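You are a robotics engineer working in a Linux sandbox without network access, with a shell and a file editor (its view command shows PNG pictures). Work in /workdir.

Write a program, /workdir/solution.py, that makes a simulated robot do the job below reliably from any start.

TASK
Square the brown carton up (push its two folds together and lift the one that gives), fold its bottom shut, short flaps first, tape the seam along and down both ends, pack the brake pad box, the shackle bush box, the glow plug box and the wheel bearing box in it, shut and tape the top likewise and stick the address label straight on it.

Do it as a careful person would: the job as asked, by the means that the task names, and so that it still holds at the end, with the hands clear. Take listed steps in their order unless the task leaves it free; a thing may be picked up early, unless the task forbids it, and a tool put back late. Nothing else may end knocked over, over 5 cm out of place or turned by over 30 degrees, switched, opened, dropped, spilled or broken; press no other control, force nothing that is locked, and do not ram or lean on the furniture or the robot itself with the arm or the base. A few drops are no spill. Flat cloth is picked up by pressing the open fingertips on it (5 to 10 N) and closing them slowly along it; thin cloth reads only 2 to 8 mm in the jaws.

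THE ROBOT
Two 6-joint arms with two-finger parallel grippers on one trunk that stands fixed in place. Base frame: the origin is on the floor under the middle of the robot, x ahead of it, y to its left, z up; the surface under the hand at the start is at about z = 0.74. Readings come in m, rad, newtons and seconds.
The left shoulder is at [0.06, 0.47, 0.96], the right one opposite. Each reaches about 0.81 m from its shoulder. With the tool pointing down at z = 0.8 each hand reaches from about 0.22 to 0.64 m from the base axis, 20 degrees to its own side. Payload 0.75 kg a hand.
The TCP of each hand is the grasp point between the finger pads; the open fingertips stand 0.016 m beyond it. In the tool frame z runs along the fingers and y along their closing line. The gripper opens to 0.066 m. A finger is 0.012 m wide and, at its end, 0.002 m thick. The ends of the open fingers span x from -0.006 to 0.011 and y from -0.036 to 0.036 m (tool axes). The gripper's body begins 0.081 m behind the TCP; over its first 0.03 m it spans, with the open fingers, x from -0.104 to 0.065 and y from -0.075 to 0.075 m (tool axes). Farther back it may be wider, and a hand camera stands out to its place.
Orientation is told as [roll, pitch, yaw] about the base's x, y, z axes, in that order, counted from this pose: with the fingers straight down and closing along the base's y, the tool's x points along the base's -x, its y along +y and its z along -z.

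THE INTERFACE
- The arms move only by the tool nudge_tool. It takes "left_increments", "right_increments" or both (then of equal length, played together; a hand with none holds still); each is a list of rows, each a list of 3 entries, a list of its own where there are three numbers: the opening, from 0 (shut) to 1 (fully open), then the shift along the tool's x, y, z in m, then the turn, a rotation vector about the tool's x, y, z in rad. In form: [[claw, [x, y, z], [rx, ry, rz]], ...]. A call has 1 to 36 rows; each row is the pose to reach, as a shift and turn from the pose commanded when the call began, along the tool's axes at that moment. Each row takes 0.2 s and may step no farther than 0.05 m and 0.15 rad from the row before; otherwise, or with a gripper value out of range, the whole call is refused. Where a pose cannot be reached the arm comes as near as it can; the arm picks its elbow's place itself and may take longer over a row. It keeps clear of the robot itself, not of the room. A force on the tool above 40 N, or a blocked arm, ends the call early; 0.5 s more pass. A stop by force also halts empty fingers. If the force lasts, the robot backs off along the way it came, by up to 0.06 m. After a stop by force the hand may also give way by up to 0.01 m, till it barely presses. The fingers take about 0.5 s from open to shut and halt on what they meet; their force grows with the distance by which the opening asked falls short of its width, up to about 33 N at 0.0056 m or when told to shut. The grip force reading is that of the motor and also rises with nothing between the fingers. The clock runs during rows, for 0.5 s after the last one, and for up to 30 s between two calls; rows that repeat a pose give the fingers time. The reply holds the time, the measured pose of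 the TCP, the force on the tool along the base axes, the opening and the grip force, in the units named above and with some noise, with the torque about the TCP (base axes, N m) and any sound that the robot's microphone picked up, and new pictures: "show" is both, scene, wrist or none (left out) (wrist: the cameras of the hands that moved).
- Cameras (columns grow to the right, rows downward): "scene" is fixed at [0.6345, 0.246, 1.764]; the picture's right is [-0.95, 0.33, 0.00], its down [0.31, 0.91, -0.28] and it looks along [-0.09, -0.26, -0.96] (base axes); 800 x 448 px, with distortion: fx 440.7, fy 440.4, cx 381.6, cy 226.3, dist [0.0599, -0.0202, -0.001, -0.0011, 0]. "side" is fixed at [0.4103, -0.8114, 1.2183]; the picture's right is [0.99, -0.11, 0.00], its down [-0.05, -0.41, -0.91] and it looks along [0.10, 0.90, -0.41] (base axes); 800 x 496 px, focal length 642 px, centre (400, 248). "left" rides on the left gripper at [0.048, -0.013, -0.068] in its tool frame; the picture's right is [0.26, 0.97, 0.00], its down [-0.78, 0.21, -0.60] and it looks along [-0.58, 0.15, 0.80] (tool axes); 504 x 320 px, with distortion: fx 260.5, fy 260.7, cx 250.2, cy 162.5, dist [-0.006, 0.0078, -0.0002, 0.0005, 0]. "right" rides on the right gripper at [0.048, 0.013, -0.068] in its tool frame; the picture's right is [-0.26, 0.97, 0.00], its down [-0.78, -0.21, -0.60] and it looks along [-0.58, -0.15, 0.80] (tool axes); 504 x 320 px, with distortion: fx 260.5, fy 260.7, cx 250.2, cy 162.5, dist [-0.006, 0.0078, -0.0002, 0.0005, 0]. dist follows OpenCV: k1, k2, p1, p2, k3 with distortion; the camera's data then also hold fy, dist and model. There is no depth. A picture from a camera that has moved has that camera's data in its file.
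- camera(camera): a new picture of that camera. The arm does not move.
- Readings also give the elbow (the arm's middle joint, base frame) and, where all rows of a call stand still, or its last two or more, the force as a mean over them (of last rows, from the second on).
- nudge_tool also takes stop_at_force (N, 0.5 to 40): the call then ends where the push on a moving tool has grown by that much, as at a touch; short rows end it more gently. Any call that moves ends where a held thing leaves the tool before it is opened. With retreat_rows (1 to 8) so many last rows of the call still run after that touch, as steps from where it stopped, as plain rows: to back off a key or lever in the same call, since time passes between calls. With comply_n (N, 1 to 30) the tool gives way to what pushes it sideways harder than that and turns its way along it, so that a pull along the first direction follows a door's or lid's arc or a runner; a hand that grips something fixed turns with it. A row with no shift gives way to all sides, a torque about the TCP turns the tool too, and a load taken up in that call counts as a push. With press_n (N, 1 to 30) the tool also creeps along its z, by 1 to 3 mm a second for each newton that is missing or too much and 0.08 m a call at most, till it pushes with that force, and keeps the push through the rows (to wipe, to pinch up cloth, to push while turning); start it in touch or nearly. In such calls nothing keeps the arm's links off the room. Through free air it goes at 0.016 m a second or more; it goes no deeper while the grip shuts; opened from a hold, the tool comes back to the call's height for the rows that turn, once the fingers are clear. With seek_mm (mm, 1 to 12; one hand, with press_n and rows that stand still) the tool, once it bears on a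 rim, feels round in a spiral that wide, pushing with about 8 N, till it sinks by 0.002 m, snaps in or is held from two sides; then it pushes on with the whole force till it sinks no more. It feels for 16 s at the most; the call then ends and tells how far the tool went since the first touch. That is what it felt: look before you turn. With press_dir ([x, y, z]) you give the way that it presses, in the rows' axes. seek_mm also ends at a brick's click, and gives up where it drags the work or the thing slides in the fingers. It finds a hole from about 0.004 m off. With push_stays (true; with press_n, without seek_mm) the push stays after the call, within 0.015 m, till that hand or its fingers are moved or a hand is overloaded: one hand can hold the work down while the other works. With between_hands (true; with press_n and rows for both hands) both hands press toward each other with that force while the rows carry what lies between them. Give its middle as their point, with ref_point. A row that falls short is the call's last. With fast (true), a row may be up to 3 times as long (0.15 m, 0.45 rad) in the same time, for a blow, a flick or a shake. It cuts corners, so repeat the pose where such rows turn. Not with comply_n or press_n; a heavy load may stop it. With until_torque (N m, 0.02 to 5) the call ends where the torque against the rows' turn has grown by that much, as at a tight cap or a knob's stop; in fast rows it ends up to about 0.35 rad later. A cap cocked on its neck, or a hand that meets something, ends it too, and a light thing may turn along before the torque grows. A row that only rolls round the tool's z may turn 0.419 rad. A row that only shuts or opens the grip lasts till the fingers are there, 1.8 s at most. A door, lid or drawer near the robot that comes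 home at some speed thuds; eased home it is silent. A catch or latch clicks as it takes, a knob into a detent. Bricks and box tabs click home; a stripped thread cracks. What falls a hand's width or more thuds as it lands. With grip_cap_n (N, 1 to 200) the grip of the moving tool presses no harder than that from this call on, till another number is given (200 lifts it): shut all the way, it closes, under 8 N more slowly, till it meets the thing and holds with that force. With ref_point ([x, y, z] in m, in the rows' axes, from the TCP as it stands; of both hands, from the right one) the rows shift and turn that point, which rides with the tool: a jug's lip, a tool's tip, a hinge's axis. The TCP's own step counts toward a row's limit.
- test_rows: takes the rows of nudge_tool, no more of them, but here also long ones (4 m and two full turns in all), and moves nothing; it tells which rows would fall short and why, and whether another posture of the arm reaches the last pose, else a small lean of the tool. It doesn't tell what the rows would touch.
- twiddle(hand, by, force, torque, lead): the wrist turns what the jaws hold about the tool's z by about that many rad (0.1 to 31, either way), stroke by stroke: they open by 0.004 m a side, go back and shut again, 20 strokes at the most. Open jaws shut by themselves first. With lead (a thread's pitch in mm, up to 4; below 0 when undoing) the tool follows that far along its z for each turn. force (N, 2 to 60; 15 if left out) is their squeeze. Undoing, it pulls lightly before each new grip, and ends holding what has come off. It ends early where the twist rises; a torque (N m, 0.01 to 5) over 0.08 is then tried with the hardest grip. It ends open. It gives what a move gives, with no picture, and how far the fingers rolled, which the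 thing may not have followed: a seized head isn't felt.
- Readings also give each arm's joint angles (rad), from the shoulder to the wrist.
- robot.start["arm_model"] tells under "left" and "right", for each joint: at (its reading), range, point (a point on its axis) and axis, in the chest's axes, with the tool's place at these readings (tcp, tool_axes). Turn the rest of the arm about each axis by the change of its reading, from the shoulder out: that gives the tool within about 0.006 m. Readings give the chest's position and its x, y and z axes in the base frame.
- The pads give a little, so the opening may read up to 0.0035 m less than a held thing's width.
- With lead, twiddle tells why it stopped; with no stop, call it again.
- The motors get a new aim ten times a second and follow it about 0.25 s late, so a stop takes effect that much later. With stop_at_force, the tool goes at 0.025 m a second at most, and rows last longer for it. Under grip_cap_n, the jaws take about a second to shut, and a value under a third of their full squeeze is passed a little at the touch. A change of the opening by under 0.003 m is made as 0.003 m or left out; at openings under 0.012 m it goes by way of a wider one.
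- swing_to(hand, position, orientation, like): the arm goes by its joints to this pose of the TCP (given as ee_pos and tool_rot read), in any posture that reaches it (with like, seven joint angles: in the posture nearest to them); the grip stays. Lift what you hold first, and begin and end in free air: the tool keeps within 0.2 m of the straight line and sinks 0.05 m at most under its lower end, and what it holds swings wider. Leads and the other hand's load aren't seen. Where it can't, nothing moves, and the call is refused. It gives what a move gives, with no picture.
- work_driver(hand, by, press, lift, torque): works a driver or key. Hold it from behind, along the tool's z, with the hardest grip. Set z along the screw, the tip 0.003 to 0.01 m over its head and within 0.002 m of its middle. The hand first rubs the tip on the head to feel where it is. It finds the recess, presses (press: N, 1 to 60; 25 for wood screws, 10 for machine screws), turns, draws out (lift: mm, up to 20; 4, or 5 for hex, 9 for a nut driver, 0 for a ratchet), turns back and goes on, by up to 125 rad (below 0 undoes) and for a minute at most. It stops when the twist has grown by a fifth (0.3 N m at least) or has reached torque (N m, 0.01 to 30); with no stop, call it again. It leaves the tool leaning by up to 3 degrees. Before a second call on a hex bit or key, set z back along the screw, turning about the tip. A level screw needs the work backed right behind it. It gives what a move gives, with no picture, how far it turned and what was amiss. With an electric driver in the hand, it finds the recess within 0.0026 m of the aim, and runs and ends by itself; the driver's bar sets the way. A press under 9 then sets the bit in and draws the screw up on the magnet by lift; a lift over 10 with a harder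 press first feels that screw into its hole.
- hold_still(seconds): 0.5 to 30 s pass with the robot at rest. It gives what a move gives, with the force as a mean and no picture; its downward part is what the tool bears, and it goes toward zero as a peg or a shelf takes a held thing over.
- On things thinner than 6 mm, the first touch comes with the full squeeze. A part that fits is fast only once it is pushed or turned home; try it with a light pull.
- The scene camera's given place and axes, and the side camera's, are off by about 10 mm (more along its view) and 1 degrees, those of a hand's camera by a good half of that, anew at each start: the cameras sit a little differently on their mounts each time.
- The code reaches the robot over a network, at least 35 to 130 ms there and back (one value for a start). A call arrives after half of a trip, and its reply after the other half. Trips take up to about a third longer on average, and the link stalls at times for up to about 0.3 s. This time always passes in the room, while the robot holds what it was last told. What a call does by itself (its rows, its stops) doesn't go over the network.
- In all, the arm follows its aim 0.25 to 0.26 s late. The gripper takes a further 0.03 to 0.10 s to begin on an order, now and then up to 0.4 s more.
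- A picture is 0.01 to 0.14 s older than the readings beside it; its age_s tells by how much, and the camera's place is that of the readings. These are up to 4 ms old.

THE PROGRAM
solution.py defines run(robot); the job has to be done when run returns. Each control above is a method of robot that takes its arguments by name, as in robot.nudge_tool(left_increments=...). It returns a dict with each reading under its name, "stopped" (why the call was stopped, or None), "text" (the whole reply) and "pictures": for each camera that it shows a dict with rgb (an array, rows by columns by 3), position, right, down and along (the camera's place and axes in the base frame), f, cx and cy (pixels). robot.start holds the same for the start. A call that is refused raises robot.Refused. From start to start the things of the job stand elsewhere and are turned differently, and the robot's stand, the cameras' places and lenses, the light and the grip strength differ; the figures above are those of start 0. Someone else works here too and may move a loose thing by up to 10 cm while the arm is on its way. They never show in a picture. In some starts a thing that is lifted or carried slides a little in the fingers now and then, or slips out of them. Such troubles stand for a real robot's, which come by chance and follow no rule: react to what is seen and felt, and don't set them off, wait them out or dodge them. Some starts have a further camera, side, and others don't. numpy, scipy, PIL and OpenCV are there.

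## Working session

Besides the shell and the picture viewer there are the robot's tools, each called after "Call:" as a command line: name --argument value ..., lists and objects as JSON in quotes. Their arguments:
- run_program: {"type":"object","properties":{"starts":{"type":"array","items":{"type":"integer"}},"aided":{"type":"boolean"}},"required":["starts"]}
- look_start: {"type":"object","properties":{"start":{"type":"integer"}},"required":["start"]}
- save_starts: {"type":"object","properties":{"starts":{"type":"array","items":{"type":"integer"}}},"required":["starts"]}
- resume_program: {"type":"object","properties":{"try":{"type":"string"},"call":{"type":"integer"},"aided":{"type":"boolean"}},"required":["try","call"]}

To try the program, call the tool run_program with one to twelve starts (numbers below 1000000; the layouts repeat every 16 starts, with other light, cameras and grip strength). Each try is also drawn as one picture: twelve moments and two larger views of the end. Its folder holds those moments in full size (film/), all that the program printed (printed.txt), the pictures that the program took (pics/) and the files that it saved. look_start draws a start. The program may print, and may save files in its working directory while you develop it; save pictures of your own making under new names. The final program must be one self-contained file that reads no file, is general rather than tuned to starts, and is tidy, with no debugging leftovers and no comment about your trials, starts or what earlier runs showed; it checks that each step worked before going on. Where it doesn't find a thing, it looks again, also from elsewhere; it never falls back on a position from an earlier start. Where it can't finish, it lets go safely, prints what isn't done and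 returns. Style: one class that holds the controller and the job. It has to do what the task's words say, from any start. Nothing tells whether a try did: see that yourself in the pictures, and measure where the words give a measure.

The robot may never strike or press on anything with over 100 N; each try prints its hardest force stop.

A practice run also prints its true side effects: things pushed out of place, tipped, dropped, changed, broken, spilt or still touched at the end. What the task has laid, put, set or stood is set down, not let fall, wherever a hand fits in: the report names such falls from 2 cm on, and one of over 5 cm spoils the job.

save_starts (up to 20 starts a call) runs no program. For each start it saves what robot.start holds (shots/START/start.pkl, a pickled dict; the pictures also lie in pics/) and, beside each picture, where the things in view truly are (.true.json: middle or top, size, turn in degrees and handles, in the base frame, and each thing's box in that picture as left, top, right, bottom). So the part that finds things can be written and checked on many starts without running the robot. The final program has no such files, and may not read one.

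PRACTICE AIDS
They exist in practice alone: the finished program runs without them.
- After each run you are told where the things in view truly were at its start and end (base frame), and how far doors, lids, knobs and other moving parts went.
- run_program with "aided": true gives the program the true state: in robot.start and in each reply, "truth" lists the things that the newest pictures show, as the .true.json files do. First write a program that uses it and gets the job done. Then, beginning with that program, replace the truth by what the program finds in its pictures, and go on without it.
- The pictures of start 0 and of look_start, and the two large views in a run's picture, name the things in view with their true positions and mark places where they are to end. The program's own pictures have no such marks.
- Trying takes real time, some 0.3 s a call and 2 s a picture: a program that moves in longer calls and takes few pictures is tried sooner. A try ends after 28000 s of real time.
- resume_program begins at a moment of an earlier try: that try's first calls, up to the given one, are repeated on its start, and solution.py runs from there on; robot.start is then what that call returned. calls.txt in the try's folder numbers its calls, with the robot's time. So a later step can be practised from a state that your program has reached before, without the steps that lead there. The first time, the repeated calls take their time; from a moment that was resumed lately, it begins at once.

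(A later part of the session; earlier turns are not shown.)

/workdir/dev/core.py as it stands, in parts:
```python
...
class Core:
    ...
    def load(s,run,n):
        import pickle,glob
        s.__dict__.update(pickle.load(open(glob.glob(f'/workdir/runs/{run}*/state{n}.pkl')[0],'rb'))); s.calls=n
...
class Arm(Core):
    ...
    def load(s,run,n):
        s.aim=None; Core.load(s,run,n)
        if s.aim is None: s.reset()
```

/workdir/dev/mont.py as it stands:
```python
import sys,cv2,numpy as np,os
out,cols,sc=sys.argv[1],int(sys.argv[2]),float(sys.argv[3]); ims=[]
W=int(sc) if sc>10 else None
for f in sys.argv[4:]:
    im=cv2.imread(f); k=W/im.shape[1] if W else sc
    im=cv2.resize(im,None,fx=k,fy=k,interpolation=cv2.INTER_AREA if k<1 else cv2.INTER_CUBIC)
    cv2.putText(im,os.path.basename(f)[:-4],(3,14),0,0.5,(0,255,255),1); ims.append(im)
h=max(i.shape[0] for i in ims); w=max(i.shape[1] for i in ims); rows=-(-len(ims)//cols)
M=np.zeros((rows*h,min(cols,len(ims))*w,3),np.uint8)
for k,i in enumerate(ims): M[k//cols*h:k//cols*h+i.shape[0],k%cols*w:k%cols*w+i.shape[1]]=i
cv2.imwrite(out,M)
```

```bash
cd /workdir; ls; ls dev; cat dev/core.py
```

```text
dev
pics
runs
shots
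solution.py
start0
v
__pycache__
base0.py
core.py
crop.py
fric.py
lay.py
mont.py
plot.py
show.sh
steps.py
top.py
import numpy as np, cv2
from scipy.spatial.transform import Rotation as Rot

HANDS = ("left", "right")
DOWN = np.diag([-1.0, 1.0, -1.0])
LINK_TO_TOOL = np.array([[0.0, 0, 1], [0, 1, 0], [-1, 0, 0]])
X, Y, Z = np.eye(3)
rad = np.radians
def unit(v):
    v = np.asarray(v, float)
    return v / np.linalg.norm(v)
def turn(axis, angle):
    return Rot.from_rotvec(unit(axis) * angle).as_matrix()
def rotvec(R):
    return Rot.from_matrix(R).as_rotvec()
def tool_axes(z, y):
    z = unit(z); y = unit(np.asarray(y, float) - z * np.dot(y, z))
    return np.column_stack([np.cross(y, z), y, z])
def rpy2R(r): return Rot.from_euler('xyz', r).as_matrix() @ DOWN
def R2rpy(R): return Rot.from_matrix(R @ DOWN).as_euler('xyz')
def Rx(a): c,s=np.cos(a),np.sin(a); return np.array([[1,0,0],[0,c,-s],[0,s,c]])
def Ry(a): c,s=np.cos(a),np.sin(a); return np.array([[c,0,s],[0,1,0],[-s,0,c]])
def Rz(a): c,s=np.cos(a),np.sin(a); return np.array([[c,-s,0],[s,c,0],[0,0,1]])
SH={'left':np.array([0.06,0.47,0.96]),'right':np.array([0.06,-0.47,0.96])}
LO=np.array([-3.054,-1.815,0.035,-3.054,-1.8326,-3.054]); HI=np.array([3.054,1.2217,3.1067,3.054,2.199,3.054])
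def sgn(h): return np.array([-1,1,1,-1,1,-1.]) if h=='left' else np.ones(6)
def q6(q7): return np.delete(np.array(q7,float),2)
def fk(h,q,full=False):
    a=q*sgn(h); R=Rz(a[0])@Ry(a[1]); e=SH[h]+R@[0.06,0,0.3]; R=R@Ry(a[2]-np.pi/2); w=e+R@[0.3,0,0]
    R=R@Rx(a[3])@Ry(a[4])@Rx(a[5])@LINK_TO_TOOL
    return (w+0.1997*R[:,2],R,e,w) if full else (w+0.1997*R[:,2],R)
def ik_all(h,p,R):
    w=p-0.1997*R[:,2]-SH[h]; a0=np.arctan2(w[1],w[0]); r=np.hypot(w[0],w[1]); d=np.hypot(r,w[2]); L1=np.hypot(0.06,0.3); L2=0.3
    if d>L1+L2-1e-4: return []
    A=np.arccos((L1*L1+d*d-L2*L2)/(2*L1*d)); B=np.arccos((L1*L1+L2*L2-d*d)/(2*L1*L2))
    lean=np.arctan2(r,w[2])-A; a1=lean-np.arctan2(0.06,0.3); a2=np.pi-B+np.arctan2(0.06,0.3)
    M=(Rz(a0)@Ry(a1+a2-np.pi/2)).T@R@LINK_TO_TOOL.T
    out=[]
    for s in (1,-1):
        a4=s*np.arccos(np.clip(M[0,0],-1,1)); a3=np.arctan2(s*M[1,0],-s*M[2,0]); a5=np.arctan2(s*M[0,1],s*M[0,2])
        out.append(np.array([a0,a1,a2,a3,a4,a5])*sgn(h))
    return out
def margin(q): return min((q-LO).min(),(HI-q).min())
def ik(h,p,R,near=None):
    S=[q for q in ik_all(h,np.array(p,float),R) if margin(q)>0]
    if not S: return None
    near=np.array([0,0,0,0,1,0]) if near is None else near
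    return min(S,key=lambda q:np.abs(q-near)[3:].sum())

class Core:
    def __init__(s,robot):
        s.robot=robot; s.last=robot.start; s.calls=0
        s.cmd={h:s.pose(h) for h in HANDS}; s.grip={h:1.0 for h in HANDS}; s.truth={t['name'].replace('brown carton ',''):t for t in robot.start.get('truth',[])}; s.known=dict(s.truth)
    def pose(s,h): return np.array(s.last[h+'_ee_pos']),rpy2R(s.last[h+'_tool_rot'])
    def joints(s,h): return q6(s.last[h+'_joint angles'])
    def force(s,h): return np.array(s.last[h+'_ft_force'])
    def call(s,name,**kw):
        r=getattr(s.robot,name)(**kw); s.calls+=1
        if 'clock' in r: s.last=r
        if 'truth' in r and r.get('pictures'):
            s.truth={t['name'].replace('brown carton ',''):t for t in r['truth']}; s.known.update(s.truth)
        return r
    def notes(s): return [l for l in s.last['text'].split('\n') if not l.startswith(('left_','right_','chest','clock','left joints','right joints','stops so'))]
    def follow(s,ways,step=0.04,tstep=0.14,hold=0,tag='',**kw):
        """ways: {hand:[(p,R[,g]),...]} equal length lists"""
        hs=list(ways); cur={h:s.cmd[h] for h in hs}; g={h:s.grip[h] for h in hs}; rows={h:[] for h in hs}
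        for k in range(len(ways[hs[0]])):
            n=1; seg={}
            for h in hs:
                w=ways[h][k]; p=cur[h][0] if w[0] is None else np.array(w[0],float); R=cur[h][1] if w[1] is None else w[1]
                if len(w)>2 and w[2] is not None: g[h]=w[2]
                rv=rotvec(R@cur[h][1].T); seg[h]=(p,R,rv)
                n=max(n,int(np.ceil(np.linalg.norm(p-cur[h][0])/step-1e-6)),int(np.ceil(np.linalg.norm(rv)/tstep-1e-6)))
            for h in hs:
                p,R,rv=seg[h]
                for i in range(1,n+1): rows[h].append((cur[h][0]+(p-cur[h][0])*i/n,Rot.from_rotvec(rv*i/n).as_matrix()@cur[h][1],g[h]))
                cur[h]=(p,R)
        for h in hs: rows[h]+=[rows[h][-1]]*hold
        N=len(rows[hs[0]]); i=0
        while i<N:
            j=min(N,i+36)
            for h in hs:
                for k in range(i,j):
                    if np.linalg.norm(rotvec(s.cmd[h][1].T@rows[h][k][1]))>2.9: j=k; break
            args=dict(kw)
            if j<N: args.pop('show',None)
            for h in hs:
                p0,Ra=s.cmd[h]
                args[h+'_increments']=[[float(gg),[float(x) for x in Ra.T@(p-p0)],[float(x) for x in rotvec(Ra.T@R)]] for p,R,gg in rows[h][i:j]]
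            r=s.call('nudge_tool',**args)
            bad=r['stopped'] or 'out of reach' in r['text']
            for h in hs:
                pm,Rm=s.pose(h)
                if bad and 'measured one' in r['text']: s.cmd[h]=(pm,Rm)
                elif bad:
                    P=[s.cmd[h]]+[x[:2] for x in rows[h][i:j]]; best=None
                    for a,b in zip(P[:-1],P[1:]):
                        d=b[0]-a[0]; t=np.clip(np.dot(pm-a[0],d)/max(d@d,1e-12),0,1); c=a[0]+t*d
                        e=np.linalg.norm(c-pm)+0.1*np.linalg.norm(rotvec(Rm@b[1].T))
                        if best is None or e<best[0]: best=(e,c,Rot.from_rotvec(rotvec(b[1]@a[1].T)*t).as_matrix()@a[1])
                    s.cmd[h]=best[1:]
                else: s.cmd[h]=rows[h][j-1][:2]
                s.grip[h]=rows[h][j-1][2]
                if 'press_n' in kw and not bad:
                    d=s.cmd[h][1]@np.array(kw.get('press_dir',Z),float); s.cmd[h]=(s.cmd[h][0]+d*(np.dot(pm-s.cmd[h][0],d)+kw['press_n']/1500),s.cmd[h][1])
            i=j
            if bad: break
        s.report(hs,tag)
        return s.last
    def report(s,hs,tag=''):
        o=f'{s.calls} t{s.last["clock"]:.0f} {tag}'
        for h in hs:
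            pm,Rm=s.pose(h); o+=f' {h[0]}:{np.round(pm,3).tolist()} e{np.round((pm-s.cmd[h][0])*1000).astype(int).tolist()} F{np.round(s.force(h)).astype(int).tolist()} o{s.last[h+"_opening"]:.4f}'
        n=s.notes()
        s.say(o,*[x[:110] for x in n])
        import pickle
        with open('log.pkl','ab') as f: pickle.dump((s.calls,tag,dict(s.cmd),{k:v for k,v in s.last.items() if k not in('pictures','text')}),f)
    def say(s,*a):
        with open('log.txt','a') as f: print(*a,file=f)
    def save(s):
        import pickle
        pickle.dump({k:v for k,v in s.__dict__.items() if k not in('robot','last')},open(f'state{s.calls}.pkl','wb')); s.say('SAVED',s.calls)
    def load(s,run,n):
        import pickle,glob
        s.__dict__.update(pickle.load(open(glob.glob(f'/workdir/runs/{run}*/state{n}.pkl')[0],'rb'))); s.calls=n
    def go(s,h,p=None,R=None,g=None,**kw): return s.follow({h:[(p,R,g)]},**kw)
    def by(s,h,d,**kw): return s.go(h,s.cmd[h][0]+d,**kw)
    def swing(s,h,p,R,like=None):
        kw={}
        if like is None: like=ik(h,p,R)
        if like is not None: kw['like']=[float(x) for x in np.insert(like,2,0)]
        s.call('swing_to',hand=h,position=[float(x) for x in p],orientation=[float(x) for x in R2rpy(R)],**kw)
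        s.cmd[h]=(np.array(p,float),R); s.report([h],'swing q'+str(np.round(s.joints(h),2).tolist()))
    def settle(s,h,p,R=None,n=2,tol=0.0012):
        for _ in range(n):
            pm,Rm=s.pose(h)
            if np.linalg.norm(pm-p)<tol: break
            s.go(h,s.cmd[h][0]+(p-pm),None if R is None else R@Rm.T@s.cmd[h][1])
    def pic(s,*cams):
        out={c:s.call('camera',camera=c)['pictures'][c] for c in cams}
        for c,p in out.items(): cv2.imwrite(f'p{s.calls:03d}_{c}.jpg',p['rgb'][:,:,::-1])
        return out
    def tell(s,*keys):
        for n,t in s.truth.items():
            if any(k in n for k in keys) or not keys:
                s.say('   ',n,t.get('centre',t.get('top')),*[f'{k}={t[k]}' for k in ('now','yaw','tilt') if k in t])
    def theta(s):
        for n in ('left wall','right wall'):
            if n in s.truth: return s.truth[n]['now']
        if 'back wall' in s.truth: return 180-s.truth['back wall']['now']
        return -1
    def flat(s):
        t=s.known['brown carton']; a=rad(t['yaw']); u=-np.array([np.cos(a),np.sin(a),0]); c=np.array(t['centre']); c[2]=0.74
        return c+0.11*u,u,np.cross(u,Z)
    def angles(s):
        s.say('    ',' '.join(''.join(w[0] for w in n.split())+'=%.0f'%t['now'] for n,t in sorted(s.truth.items(),key=lambda x:x[0].split()[1:]+[x[0]]) if 'now' in t),*[(t['centre'],t['yaw'],t['tilt']) for n,t in s.truth.items() if n=='brown carton'])

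def jac(h,q):
    p,R=fk(h,q); J=np.zeros((6,6))
    for i in range(6):
        d=np.zeros(6); d[i]=1e-5; p2,R2=fk(h,q+d); J[:3,i]=(p2-p)/1e-5; J[3:,i]=rotvec(R2@R.T)/1e-5
    return J
def readlog(run):
    import pickle,glob
    out=[]
    with open(glob.glob(f'/workdir/runs/{run}*/log.pkl')[0],'rb') as f:
        while True:
            try: out.append(pickle.load(f))
            except EOFError: return out
KJ=np.array([75.,250,220,50,110,15])
def lean(h,p,R,F,near=None):
    """command that makes the tool at (p,R) push with F"""
    q=ik(h,p,R,near)
    if q is None: return p,R
    J=jac(h,q); d=J@((J[:3].T@F)/KJ)
    return p+d[:3],Rot.from_rotvec(d[3:]).as_matrix()@R
def fromlog(b,run,n):
    e=[x for x in readlog(run) if x[0]<=n][-1]; b.cmd=e[2]; b.calls=n
    for h in HANDS: b.grip[h]=0.0 if b.last[h+'_gripper_force']>8 else min(1,b.last[h+'_opening']/0.0659)

MASS=9.81*np.array([0.9,0.6,0.9])
def grav(h,q):
    def U(q):
        p,R,e,w=fk(h,q,True); return MASS@[e[2],w[2],(w+0.07*R[:,2])[2]]
    U0=U(q); return np.array([(U(q+1e-5*np.eye(6)[i])-U0)/1e-5 for i in range(6)])
SAG=np.array([0,2.1,2.3,15,8,0])*1e-3; FR0=np.array([4.3,2.5,9.0,4,3.3,7])*1e-3; FR1=np.array([0,1.2,0.1,0,0,0])*1e-3
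class Arm(Core):
    """moves with feed-forward for sag, friction and force; aim[h]=(p,R,F) is the wanted state"""
    def __init__(s,robot):
        super().__init__(robot); s.reset()
        for h in HANDS:
            q=s.joints(h); s.cmd[h]=(fk(h,q+SAG*grav(h,q))[0],DOWN.copy())
    def reset(s):
        s.aim={h:(*s.pose(h),np.zeros(3)) for h in HANDS}; s.q={h:ik(h,*s.pose(h),s.joints(h)) for h in HANDS}; s.side={h:np.zeros(6) for h in HANDS}; s.weight=getattr(s,'weight',{h:0 for h in HANDS})
    def command(s,h,p,R,F):
        q=ik(h,p,R,s.q[h])
        if q is None: s.say('   UNREACHABLE',h,np.round(p,3)); return p,R
        s.side[h]=np.clip(s.side[h]+(q-s.q[h])/0.003,-1,1); s.q[h]=q; G=grav(h,q)
        return fk(h,q+SAG*G+s.side[h]*(FR0+FR1*abs(G))+jac(h,q)[:3].T@(F+s.weight[h]*Z)/KJ)
    def move(s,ways,step=0.03,tstep=0.12,hold=0,tag='',**kw):
        """ways: {hand:[(p,R[,g[,F]]),...]}"""
        hs=list(ways); out={h:[] for h in hs}
        for k in range(len(ways[hs[0]])):
            n=1; seg={}
            for h in hs:
                w=list(ways[h][k])+[None]*4; a=s.aim[h]
                p=a[0] if w[0] is None else np.array(w[0],float); R=a[1] if w[1] is None else w[1]; F=np.zeros(3) if w[3] is None else np.array(w[3],float); rv=rotvec(R@a[1].T)
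                seg[h]=(p,R,F,rv,w[2]); n=max(n,*(int(np.ceil(x-1e-6)) for x in (np.linalg.norm(p-a[0])/step,np.linalg.norm(rv)/tstep,np.linalg.norm(F-a[2])/4)))
            for h in hs:
                p,R,F,rv,g=seg[h]; a=s.aim[h]
                for i in range(1,n+1): t=i/n; out[h].append((*s.command(h,a[0]+(p-a[0])*t,Rot.from_rotvec(rv*t).as_matrix()@a[1],a[2]+(F-a[2])*t),g))
                s.aim[h]=(p,R,F)
        r=s.follow(out,step=0.049,tstep=0.148,hold=hold,tag=tag,**kw)
        if r['stopped'] or 'out of reach' in r['text']:
            for h in hs: s.aim[h]=(*s.pose(h),np.zeros(3)); s.q[h]=s.joints(h)
        return r
    def to(s,h,p=None,R=None,g=None,F=None,**kw): return s.move({h:[(p,R,g,F)]},**kw)
    def report(s,hs,tag=''):
        o=f'{s.calls} t{s.last["clock"]:.0f} {tag}'
        for h in hs:
            pm,Rm=s.pose(h); o+=f' {h[0]}:{np.round(pm,3).tolist()} e{np.round((pm-s.aim[h][0])*1000).astype(int).tolist()} F{np.round(s.force(h)).astype(int).tolist()} o{s.last[h+"_opening"]:.3f}'
        s.say(o.replace(', ',','),*[x[:110] for x in s.notes()])
    def swing(s,h,p,R,like=None):
        q=ik(h,p,R,like); s.side[h]=np.sign(q-s.q[h]); s.q[h]=q; s.aim[h]=(np.array(p,float),R,np.zeros(3))
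        pc,Rc=s.command(h,p,R,np.zeros(3)); Core.swing(s,h,pc,Rc,q)
    def load(s,run,n):
        s.aim=None; Core.load(s,run,n)
        if s.aim is None: s.reset()
```

```bash
cd /workdir; cat dev/steps.py; cat solution.py; cat dev/show.sh
```

```text
from core import *
T=np.array([0.005,0,0.016])
def tip(b,h,T=T): p,R=b.pose(h); return p+R@T
def open_up(b,LF,u,v):
    LF=LF-0.01*v; RF=LF-0.37*u; b.grip={h:0 for h in HANDS}; T=np.array([0.0095,0,0.016])
    def do(*ps,step=0.01,hold=2,pic=False):
        w={'left':[],'right':[]}
        for l,r,F,dn,dr,tl,tr in ps:
            RL=tool_axes(-Z*np.cos(rad(tl))-u*np.sin(rad(tl)),-v); RR=tool_axes(-Z*np.cos(rad(tr))+u*np.sin(rad(tr)),v)
            d=unit(l-r); w['left'].append((*lean('left',l-RL@T,RL,-F*u-dn*Z),0)); w['right'].append((*lean('right',r-RR@T,RR,F*d-dr*Z),0))
        b.follow(w,step=step,hold=hold)
        if pic: b.pic('side'); b.angles()
    do((LF+0.01*u+0.08*Z,RF-0.01*u+0.08*Z,0,0,0,10,-4),step=0.04,hold=0)
    do((LF+0.01*u-0.002*Z,RF-0.01*u-0.004*Z,0,3,3,10,-4))
    hl=tip(b,'left',T)[2]-0.74; hr=tip(b,'right',T)[2]-0.74
    do((LF+(hl-0.002)*Z,RF+(hr-0.001)*Z,7,6,2,10,-4))
    l0=tip(b,'left',T); r0=tip(b,'right',T); b.say(np.round(l0-LF,4),np.round(r0-RF,4))
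    def arc(th,F,tl=10,tr=0,sh=0): return (l0-0.001*Z-sh*u,r0-sh*u+0.15*(u*(1-np.cos(rad(th)))+Z*(np.sin(rad(th))-0.035)),F,4,0,tl,tr)
    do(arc(12,10,10,-4),arc(12,21,10,-4),arc(12,21,10,-2),arc(12,21,10,0),arc(12,21,10,2),arc(12,21,10,4),arc(12,15,10,-2),pic=True)
    if b.theta()<4: return None
    do(arc(22,10,10,-3),arc(30,7,10,-3),arc(40,5,10,-3),arc(48,3,10,-3),pic=True)
    return do,arc
def squeeze_pose(h,c,u,w,tau=35,g=1.0):
    s=1 if h=='left' else -1
    z=-s*u*np.cos(rad(tau))-w*np.sin(rad(tau)); R=tool_axes(z,np.cross(z,-w))
    return c-R@np.array([0,0,0.016]),R,g

def tilted(u,t,y): return tool_axes(-Z*np.cos(rad(t))+u*np.sin(rad(t)),y)
def square(b,LF,u,v,look):
    T=np.array([0.0095,0,0.016]); RF=LF-0.37*u; b.grip={h:0 for h in HANDS}
    e=lambda th:-u*np.cos(rad(th))+Z*np.sin(rad(th))
    def L(p,F,t=10): R=tilted(u,-t,-v); return (p-R@T,R,0,F)
    def Rr(p,F,t=-4): R=tilted(u,t,v); return (p-R@T,R,0,F)
    b.move({'left':[L(LF+0.012*u+0.08*Z,0*Z)],'right':[Rr(RF-0.012*u+0.08*Z,0*Z)]},step=0.04)
    b.move({'left':[L(LF+0.012*u,-5*Z)],'right':[Rr(RF-0.012*u,-5*Z)]},step=0.015,hold=1)
    hl=tip(b,'left',T)[2]-0.74; hr=tip(b,'right',T)[2]-0.74
    b.move({'left':[L(LF+hl*Z,-6*u-6*Z)],'right':[Rr(RF+hr*Z,6*u-2*Z)]},step=0.01,hold=1)
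    l0=tip(b,'left',T); r0=tip(b,'right',T); b.say(np.round(l0-LF,4),np.round(r0-RF,4))
    def arc(th,F,tl=10,tr=0,out=0):
        r=r0+0.15*(u+e(th)-0.035*Z)-out*u
        return L(l0,-F*u-6*Z,tl),Rr(r,F*unit(l0-r),tr)
    def do(*w,step=0.012,**k): b.move({'left':[x[0] for x in w],'right':[x[1] for x in w]},step=step,hold=1,**k)
    do(arc(12,10,10,-4),arc(12,21,10,-4),arc(12,21,10,-2),arc(12,21,10,0),arc(12,21,10,2),arc(12,21,10,4),arc(12,15,10,-2)); look()
    do(arc(22,8,10,-3),arc(30,5,10,-3),arc(40,3,12,-3),arc(50,2,15,-3),arc(58,2,20,-3)); look()
    b.l0,b.r0=l0,r0; b.save()
def diamond(b,u0,v0,look,top=125,wait=10,goal=(0.47,-0.20)):
    T=np.array([0.0095,0,0.016]); l0,r0=b.l0,b.r0
    def do(*w,step=0.012,**k): b.move({'left':[x[0] for x in w],'right':[x[1] for x in w]},step=step,hold=1,**k)
    B0=r0+0.15*u0; B0[2]=0.74; span=(l0-B0)@u0; B1=np.array([*goal,0.74]); a0=np.arctan2(u0[0],u0[1])
    def at(th,F,k,out=0):
        u=np.array([np.sin(a0*(1-k)),np.cos(a0*(1-k)),0]); v=np.cross(u,Z); B=B0+(B1-B0)*k
        ps=rad(np.interp(th,[58,70,85,100,115,150],[0,6,18,30,40,55])); t=rad(th)-ps
        l=B+span*(u*np.cos(ps)+Z*np.sin(ps))+(l0[2]-0.74)*Z; r=B+0.15*(-u*np.cos(t)+Z*(np.sin(t)-0.045))-out*u
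        RL=tilted(u,-np.interp(th,[58,120,145],[20,30,38]),-v); RR=tilted(u,np.interp(th,[58,120,145],[-3,4,14]),v); d=unit(l-r)
        return (l-RL@T,RL,0,-F*d-(3 if th<60 else 0)*Z),(r-RR@T,RR,0,F*d)
    do(*[at(t,2,k) for t,k in ((58,0),(70,0.1),(85,0.3),(100,0.6))]); look()
    do(*[at(t,2,k) for t,k in ((112,0.8),(125,1),(top,1))]); look()
    for k in range(wait): b.call('hold_still',seconds=30)
    do(*[at(t,0,1) for t in (125,112,100,90)]); look()
    l,r=at(90,0,1); u=Y
    do(((l[0]-0.05*Z+0.02*u,l[1],0,0*Z),(r[0]-0.015*u,r[1],0,0*Z)),((l[0]-0.05*Z+0.05*u,l[1],0,0*Z),(r[0]-0.05*u,r[1],0,0*Z))); look(); b.save()
import sys; sys.path.insert(0,'/workdir/dev')
from steps import *
def run(robot):
    b=Arm(robot); b.load('047',7); LF,u,v=b.flat()
    def look(*c): b.pic(*(c or ('side',))); b.angles()
    diamond(b,u,v,look,top=135,wait=3)
    h='right'; LF,u,v=b.flat()
    b.move({'left':[(b.aim['left'][0]+0.17*Z+0.03*u,None)],'right':[(b.aim['right'][0]+0.1*Z,None)]})
    b.swing('left',np.array([0.33,0.25,1.03]),DOWN)
    P=LF-0.11*u+0.1255*v; E=np.array([-0.251,0.153])
    def at(a,pitch,depth=0.025,g=0.6,d=0*Z):
        A=turn(u,rad(a)); z=turn(u,rad(pitch))@v; R=tool_axes(z,np.cross(u,z))
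        return (P+A@(-(0.251-depth)*v+0.153*Z)+d-0.008*z,R,g)
    p,R,_=at(0,15,-0.03); b.say(ik(h,p,R),ik(h,p,R@Rz(np.pi)))
    b.save()
#!/bin/bash
# show.sh [cols width]: log and montage of the last run
D=$(ls -d /workdir/runs/* | tail -1); awk '!(/UNREACH/ && p){print} {p=/UNREACH/}' $D/log.txt | cut -c1-${W:-200} | grep -v "${V:-^XXX}"; rm -f /workdir/v/m.png; python3 /workdir/dev/mont.py /workdir/v/m.png ${1:-3} ${2:-520} $D/p[0-9]*.jpg
```

View /workdir/start0/pics/000_scene.png

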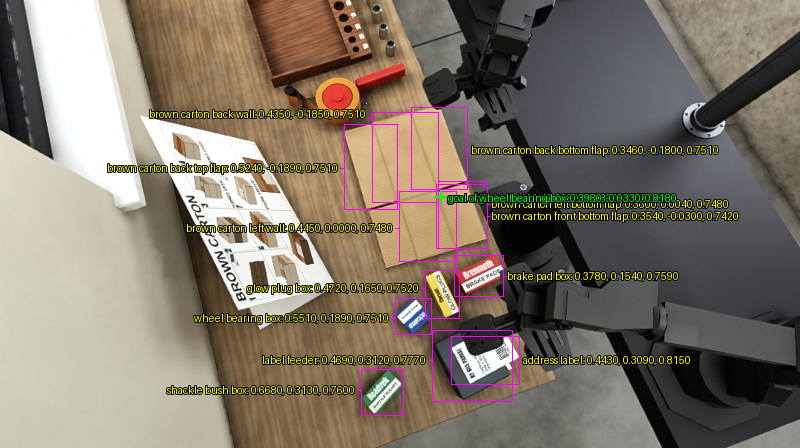

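View /workdir/start0/pics/000_side.png

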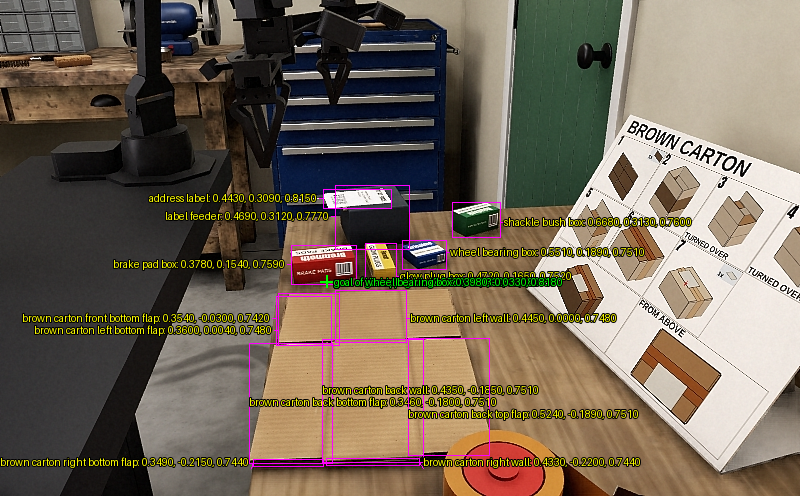

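```bash
cd /workdir; cat shots/0/pics/*scene*.true.json | python3 -c "
import json,sys
d=json.load(sys.stdin)
for t in (d if isinstance(d,list) else d.get('things',d)): print(t)
"; cat runs/022_start0/solution.py; ls runs/049_start12 runs/049_start12/film; bash dev/show.sh 3 520
```

```text
{'name': 'brown carton', 'centre': [0.443, -0.035, 0.742], 'size': [0.22, 0.101, 0.004], 'yaw': -93.0, 'tilt': 0, 'foot_top_z': [0.74, 0.743]}
{'name': 'brake pad box', 'centre': [0.378, 0.154, 0.759], 'size': [0.1, 0.052, 0.038], 'yaw': -174.0, 'tilt': 0, 'foot_top_z': [0.74, 0.778], 'box': [454, 255, 503, 296]}
{'name': 'brown carton inside', 'top': [0.398, -0.033, 0.818], 'size': [0.208, 0.138], 'yaw': -93.0}
{'name': 'shackle bush box', 'centre': [0.668, 0.313, 0.76], 'size': [0.08, 0.044, 0.04], 'yaw': -154.0, 'tilt': 0, 'foot_top_z': [0.74, 0.78], 'box': [361, 369, 403, 415]}
{'name': 'glow plug box', 'centre': [0.472, 0.165, 0.752], 'size': [0.1, 0.036, 0.024], 'yaw': -85.0, 'tilt': 0, 'foot_top_z': [0.74, 0.764], 'box': [425, 270, 459, 318]}
{'name': 'wheel bearing box', 'centre': [0.551, 0.189, 0.751], 'size': [0.056, 0.056, 0.022], 'yaw': 22.0, 'tilt': 0, 'foot_top_z': [0.74, 0.762], 'box': [395, 298, 431, 334]}
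{'name': 'address label', 'centre': [0.443, 0.309, 0.815], 'size': [0.076, 0.114, 0.0], 'yaw': -83.0, 'tilt': 0, 'foot_top_z': [0.814, 0.816], 'box': [451, 336, 519, 384]}
{'name': 'label feeder', 'centre': [0.469, 0.312, 0.777], 'size': [0.12, 0.118, 0.075], 'yaw': -83.0, 'tilt': 0, 'foot_top_z': [0.74, 0.815], 'box': [432, 330, 512, 401]}
{'name': 'brown carton back bottom flap', 'centre': [0.346, -0.18, 0.751], 'handles': [[0.315, -0.214, 0.751]], 'moves': 'turns', 'axis': [-0.05, -1.0, 0.0], 'pivot': [0.385, -0.182, 0.751], 'now': 0.0, 'shut_open': [90.0, 0.0], 'box': [411, 107, 467, 189]}
{'name': 'brown carton front bottom flap', 'centre': [0.354, -0.03, 0.742], 'handles': [[0.326, 0.007, 0.742]], 'moves': 'turns', 'axis': [0.05, 1.0, 0.0], 'pivot': [0.392, -0.032, 0.742], 'now': 0.0, 'shut_open': [90.0, 0.0], 'box': [438, 181, 487, 248]}
{'name': 'brown carton left bottom flap', 'centre': [0.36, 0.004, 0.748], 'handles': [[0.329, -0.018, 0.749]], 'moves': 'turns', 'axis': [-0.05, -1.0, 0.03], 'pivot': [0.398, 0.002, 0.748], 'now': 0.0, 'shut_open': [90.0, 0.0], 'box': [436, 184, 487, 248]}
{'name': 'brown carton right bottom flap', 'centre': [0.349, -0.215, 0.744], 'handles': [[0.32, -0.19, 0.744]], 'moves': 'turns', 'axis': [0.05, 1.0, -0.03], 'pivot': [0.387, -0.217, 0.744], 'now': -0.0, 'shut_open': [90.0, 0.0]}
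{'name': 'brown carton back wall', 'centre': [0.435, -0.185, 0.751], 'moves': 'turns', 'axis': [-1.0, 0.05, 0.0], 'pivot': [0.429, -0.295, 0.749], 'now': 178.0, 'shut_open': [90.0, 0.0], 'box': [372, 112, 438, 202]}
{'name': 'brown carton left wall', 'centre': [0.445, 0.0, 0.748], 'moves': 'turns', 'axis': [-1.0, 0.05, 0.0], 'pivot': [0.441, -0.075, 0.749], 'now': 2.0, 'shut_open': [90.0, 0.0], 'box': [399, 191, 456, 261]}
{'name': 'brown carton right wall', 'centre': [0.433, -0.22, 0.744], 'moves': 'turns', 'axis': [-1.0, 0.05, 0.0], 'pivot': [0.437, -0.145, 0.743], 'now': 2.0, 'shut_open': [90.0, 0.0]}
{'name': 'brown carton back top flap', 'centre': [0.524, -0.189, 0.751], 'handles': [[0.554, -0.191, 0.751]], 'moves': 'turns', 'axis': [0.05, 1.0, 0.0], 'pivot': [0.486, -0.187, 0.751], 'now': 0.0, 'shut_open': [90.0, 0.0], 'box': [344, 124, 397, 209]}
import sys; sys.path.insert(0,'/workdir/dev')
from core import *
def run(robot):
    b=Core(robot); b.load('021',28)
    def look(*c): b.pic(*c); b.tell('gun','tape')
    G=b.G; ro=b.ro; b.e=rad(9)
    def P(p,lean,t=-X):
        l=rad(lean); a=-Z*np.cos(l)-t*np.sin(l); bl=-t*np.cos(l)+Z*np.sin(l)
        R=Rx(b.e)@np.column_stack([a,bl,np.cross(a,bl)])@G.T
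        return (np.array(p)-R@ro,R)
    for lean,y in ((30,-0.2),(60,-0.2),(0,-0.2)):
        b.follow({'right':[P([0.53,y,0.79],lean)]},hold=1,step=0.02); look('side')
        b.e+=rad(90-b.truth['red tape gun']['tilt'])*(1 if b.truth['red tape gun']['yaw']<3 else -1)
        b.follow({'right':[P([0.53,y,0.748],lean)]},hold=2,step=0.005)
        b.follow({'right':[P([0.45,y,0.748],lean)]},hold=2,step=0.005); look('side','left')
        b.follow({'right':[P([0.44,y,0.79],lean)]},hold=2,step=0.005); look('side'); b.save()
runs/049_start12:
calls.txt
film
film.png
log.txt
p009_side.jpg
p011_side.jpg
p016_side.jpg
p018_side.jpg
pics
printed.txt
solution.py
state18.pkl
state20.pkl

runs/049_start12/film:
00_14s.png
01_20s.png
02_20s.png
03_51s.png
04_51s.png
05_81s.png
06_81s.png
07_112s.png
08_112s.png
09_120s.png
10_120s.png
11_121s.png
8 t17  l:[0.467,0.043,0.865] e[2,4,-1] F[-5,8,1] o0.000 r:[0.466,-0.236,0.887] e[1,2,-3] F[5,0,-1] o0.000
     bbf=0 lbf=0 rbf=-0 btf=-0 ltf=-0 rtf=-0 bw=81 lw=99 rw=99 ([0.468, -0.069, 0.799], -91.0, 32)
10 t20  l:[0.473,-0.029,0.92] e[3,2,0] F[-8,10,0] o0.000 r:[0.469,-0.219,0.895] e[-1,3,-2] F[4,1,-1] o0.000
     bbf=0 lbf=0 rbf=-0 btf=-0 ltf=-0 rtf=-0 bw=45 lw=135 rw=135 ([0.474, -0.115, 0.828], -92.0, 53)
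15 t115  l:[0.47,0.03,0.833] e[0,2,-5] F[1,0,2] o0.000 r:[0.47,-0.267,0.888] e[0,-1,0] F[0,0,0] o0.000
     bbf=0 lbf=0 rbf=-0 btf=0 ltf=0 rtf=-0 bw=92 lw=88 rw=88 ([0.473, -0.09, 0.783], -91.0, 22)
17 t118  l:[0.468,0.08,0.785] e[-2,2,-2] F[7,-5,-2] o0.000 r:[0.472,-0.316,0.884] e[2,-1,-5] F[6,3,-1] o0.000
     fbf=0 lbf=0 rbf=-0 ftf=0 ltf=0 rtf=-0 bw=100 lw=80 rw=80 ([0.472, -0.092, 0.742], -90.0, 0)
SAVED 18
19 t120  l:[0.471,0.107,0.958] e[1,-1,1] F[1,0,-3] o0.000 r:[0.472,-0.316,0.985] e[2,0,-4] F[1,0,-2] o0.000
20 t121 swing q[0.68,-0.03,1.71,-0.0,1.47,0.68] l:[0.33,0.251,1.029] e[0,1,-1] F[4,-3,1] o0.000
[ 1.42403586  0.53206253  1.97347349 -1.52883765  1.27436107  0.9091183 ] [ 1.42403586  0.53206253  1.97347349 -1.52883765  1.27436107 -2.23247435]
SAVED 20
```

View /workdir/v/m.png

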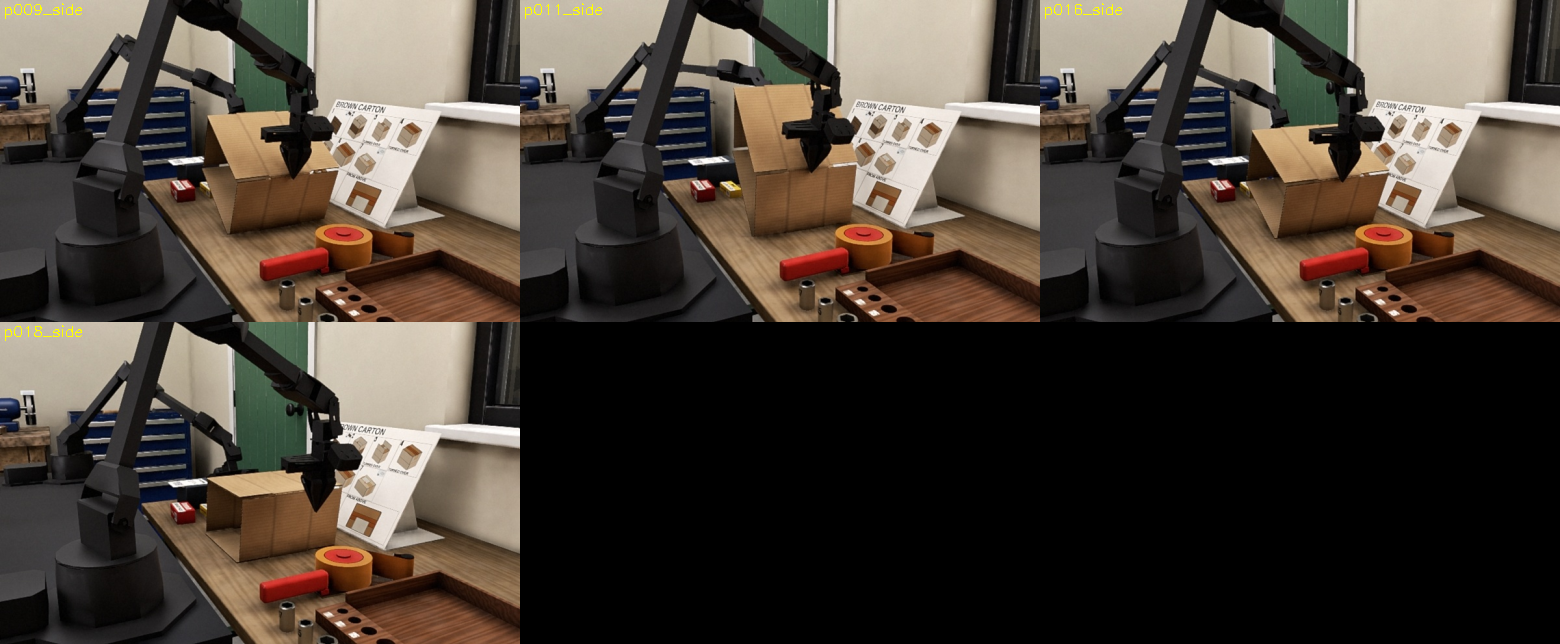

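```bash
cd /workdir; cat dev/mont.py dev/crop.py dev/top.py; ls runs/049_start12/pics runs/021_start0 runs/022_start0; cat runs/021_start0/solution.py; cat runs/020_start0/solution.py; python3 -c "
import json
print(json.load(open('shots/12/pics/000_scene.json')))
print(json.load(open('shots/12/pics/000_side.json')))"
```

```text
import sys,cv2,numpy as np,os
out,cols,sc=sys.argv[1],int(sys.argv[2]),float(sys.argv[3]); ims=[]
W=int(sc) if sc>10 else None
for f in sys.argv[4:]:
    im=cv2.imread(f); k=W/im.shape[1] if W else sc
    im=cv2.resize(im,None,fx=k,fy=k,interpolation=cv2.INTER_AREA if k<1 else cv2.INTER_CUBIC)
    cv2.putText(im,os.path.basename(f)[:-4],(3,14),0,0.5,(0,255,255),1); ims.append(im)
h=max(i.shape[0] for i in ims); w=max(i.shape[1] for i in ims); rows=-(-len(ims)//cols)
M=np.zeros((rows*h,min(cols,len(ims))*w,3),np.uint8)
for k,i in enumerate(ims): M[k//cols*h:k//cols*h+i.shape[0],k%cols*w:k%cols*w+i.shape[1]]=i
cv2.imwrite(out,M)
import sys,cv2,numpy as np
# crop.py size file:x:y:halfwidth ...
S=int(sys.argv[1]); ims=[]
for a in sys.argv[2:]:
    f,x,y,r=a.split(':'); x,y,r=int(x),int(y),int(r); im=cv2.imread(__import__("glob").glob(f)[0])
    c=cv2.getRectSubPix(im,(2*r,2*r),(x,y)); c=cv2.resize(c,(S,S),interpolation=cv2.INTER_CUBIC); ims.append((255*(c/255.)**0.7).astype(np.uint8))
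n=max(1,1600//S); ims+= [ims[0]*0]*(-len(ims)%n if len(ims)>n else 0)
cv2.imwrite('/workdir/v/m.png',np.vstack([np.hstack(ims[i:i+n]) for i in range(0,len(ims),n)]))
import pickle,numpy as np,cv2,json,sys
def proj(c,P):
    d=P-np.array(c['position']); x=d@np.array(c['right']); y=d@np.array(c['down']); z=d@np.array(c['along'])
    x=x/z;y=y/z; k=c.get('dist')
    if k is not None:
        r2=x*x+y*y; f=1+k[0]*r2+k[1]*r2**2+k[4]*r2**3
        x,y=x*f+2*k[2]*x*y+k[3]*(r2+2*x*x), y*f+k[2]*(r2+2*y*y)+2*k[3]*x*y
    return np.stack([c['f']*x+c['cx'],c.get('fy',c['f'])*y+c['cy']],-1)
def top(c,z=0.745,x0=0.15,x1=0.8,y0=-0.6,y1=0.45,res=0.0025):
    xs=np.arange(x1,x0,-res); ys=np.arange(y1,y0,-res)
    P=np.stack([*np.meshgrid(xs,ys,indexing='ij'),np.full((len(xs),len(ys)),z)],-1)
    uv=proj(c,P).astype(np.float32)
    return cv2.remap(c['rgb'][:,:,::-1],uv[...,0],uv[...,1],cv2.INTER_LINEAR)
if __name__=='__main__':
    ims=[]
    for s in range(16):
        d=pickle.load(open(f'/workdir/shots/{s}/start.pkl','rb'))
        im=top(d['pictures']['scene']); cv2.putText(im,str(s),(5,20),0,0.7,(0,255,255),2); ims.append(im)
    cv2.imwrite('/workdir/v/m.png',np.vstack([np.hstack(ims[i*4:i*4+4]) for i in range(4)]))
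runs/021_start0:
calls.txt
film
film.png
log.pkl
log.txt
p012_side.jpg
p015_left.jpg
p015_side.jpg
p019_left.jpg
p019_side.jpg
p022_left.jpg
p022_side.jpg
p025_left.jpg
p025_side.jpg
p028_left.jpg
p028_side.jpg
pics
printed.txt
solution.py
state16.pkl
state25.pkl
state28.pkl

runs/022_start0:
calls.txt
film
film.png
log.pkl
log.txt
p030_side.jpg
p034_left.jpg
p034_side.jpg
p036_side.jpg
p038_side.jpg
p042_left.jpg
p042_side.jpg
p044_side.jpg
p046_side.jpg
p050_left.jpg
p050_side.jpg
p052_side.jpg
pics
printed.txt
solution.py
state36.pkl
state44.pkl
state52.pkl

runs/049_start12/pics:
011_side.json
011_side.png
013_side.json
013_side.png
016_side.json
016_side.png
024_side.json
024_side.png
026_side.json
026_side.png
import sys; sys.path.insert(0,'/workdir/dev')
from core import *
def run(robot):
    b=Core(robot); b.load('020',10)
    def look(*c): b.pic(*c); b.tell('gun','tape')
    b.by('right',0.12*Z,step=0.01,hold=1); look('side')
    d=rad(b.truth['red tape gun']['tilt'])
    gx=-X*np.cos(d)+Z*np.sin(d); G=np.column_stack([gx,Y,np.cross(gx,Y)]); ro=G@[0.192,-0.033,0.013]
    def P(p,lean,t=-X):
        l=rad(lean); a=-Z*np.cos(l)-t*np.sin(l); bl=-t*np.cos(l)+Z*np.sin(l)
        R=np.column_stack([a,bl,np.cross(a,bl)])@G.T
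        return (np.array(p)-R@ro,R)
    b.G=G; b.ro=ro
    RL=tool_axes([0.2,-0.6,-0.75],[1,0.3,0])
    b.follow({'right':[P([0.5,-0.2,0.82],30)],'left':[([0.42,-0.02,0.85],RL,1)]},hold=1,step=0.02,tstep=0.08); look('side','left')
    b.follow({'right':[P([0.54,-0.2,0.775],30)],'left':[([0.44,-0.04,0.757],RL,1)]},hold=1,step=0.02); b.save()
    b.follow({'right':[P([0.54,-0.2,0.755],30)]},hold=2,step=0.005); look('side','left')
    b.follow({'right':[P([0.48,-0.2,0.755],30)]},hold=2,step=0.005); look('side','left')
    b.follow({'right':[P([0.40,-0.2,0.755],30)]},hold=2,step=0.005); look('side','left'); b.save()
    b.follow({'right':[P([0.39,-0.2,0.79],0)]},hold=2,step=0.005); look('side','left'); b.save()
import sys; sys.path.insert(0,'/workdir/dev')
from core import *
def run(robot):
    b=Core(robot)
    def look(*c): b.pic(*c); b.tell('gun')
    R=Rz(rad(2))@DOWN
    b.follow({'right':[([0.4,-0.402,0.92],R,0.75),([0.456,-0.404,0.83],R)]},hold=1)
    b.go('right',[0.456,-0.404,0.748],step=0.015,hold=1)
    b.follow({'right':[(None,None,0)]},hold=4); look('right','side')
    b.by('right',0.12*Z,step=0.01,hold=1); look('right','side')
    b.call('hold_still',seconds=8); b.report(['right']); look('side'); b.save()
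    b.say(b.last['right_wrist_torque'],b.last['right_gripper_force'])
{'position': [0.6786, -0.0354, 1.6971], 'right': [0.4507, 0.8927, 0.0], 'down': [0.8643, -0.4363, -0.2503], 'along': [-0.2235, 0.1128, -0.9682], 'f': 476.3, 'cx': 381.6, 'cy': 226.3, 'fy': 476.0, 'dist': [0.0599, -0.0202, -0.001, -0.0011, 0], 'model': 'radial', 'age_s': 0.031}
{'position': [0.013, -1.0366, 1.1181], 'right': [0.9079, -0.4192, 0.0], 'down': [-0.0894, -0.1936, -0.977], 'along': [0.4096, 0.887, -0.2133], 'f': 681.4, 'cx': 400.0, 'cy': 248.0, 'age_s': 0.026}
```

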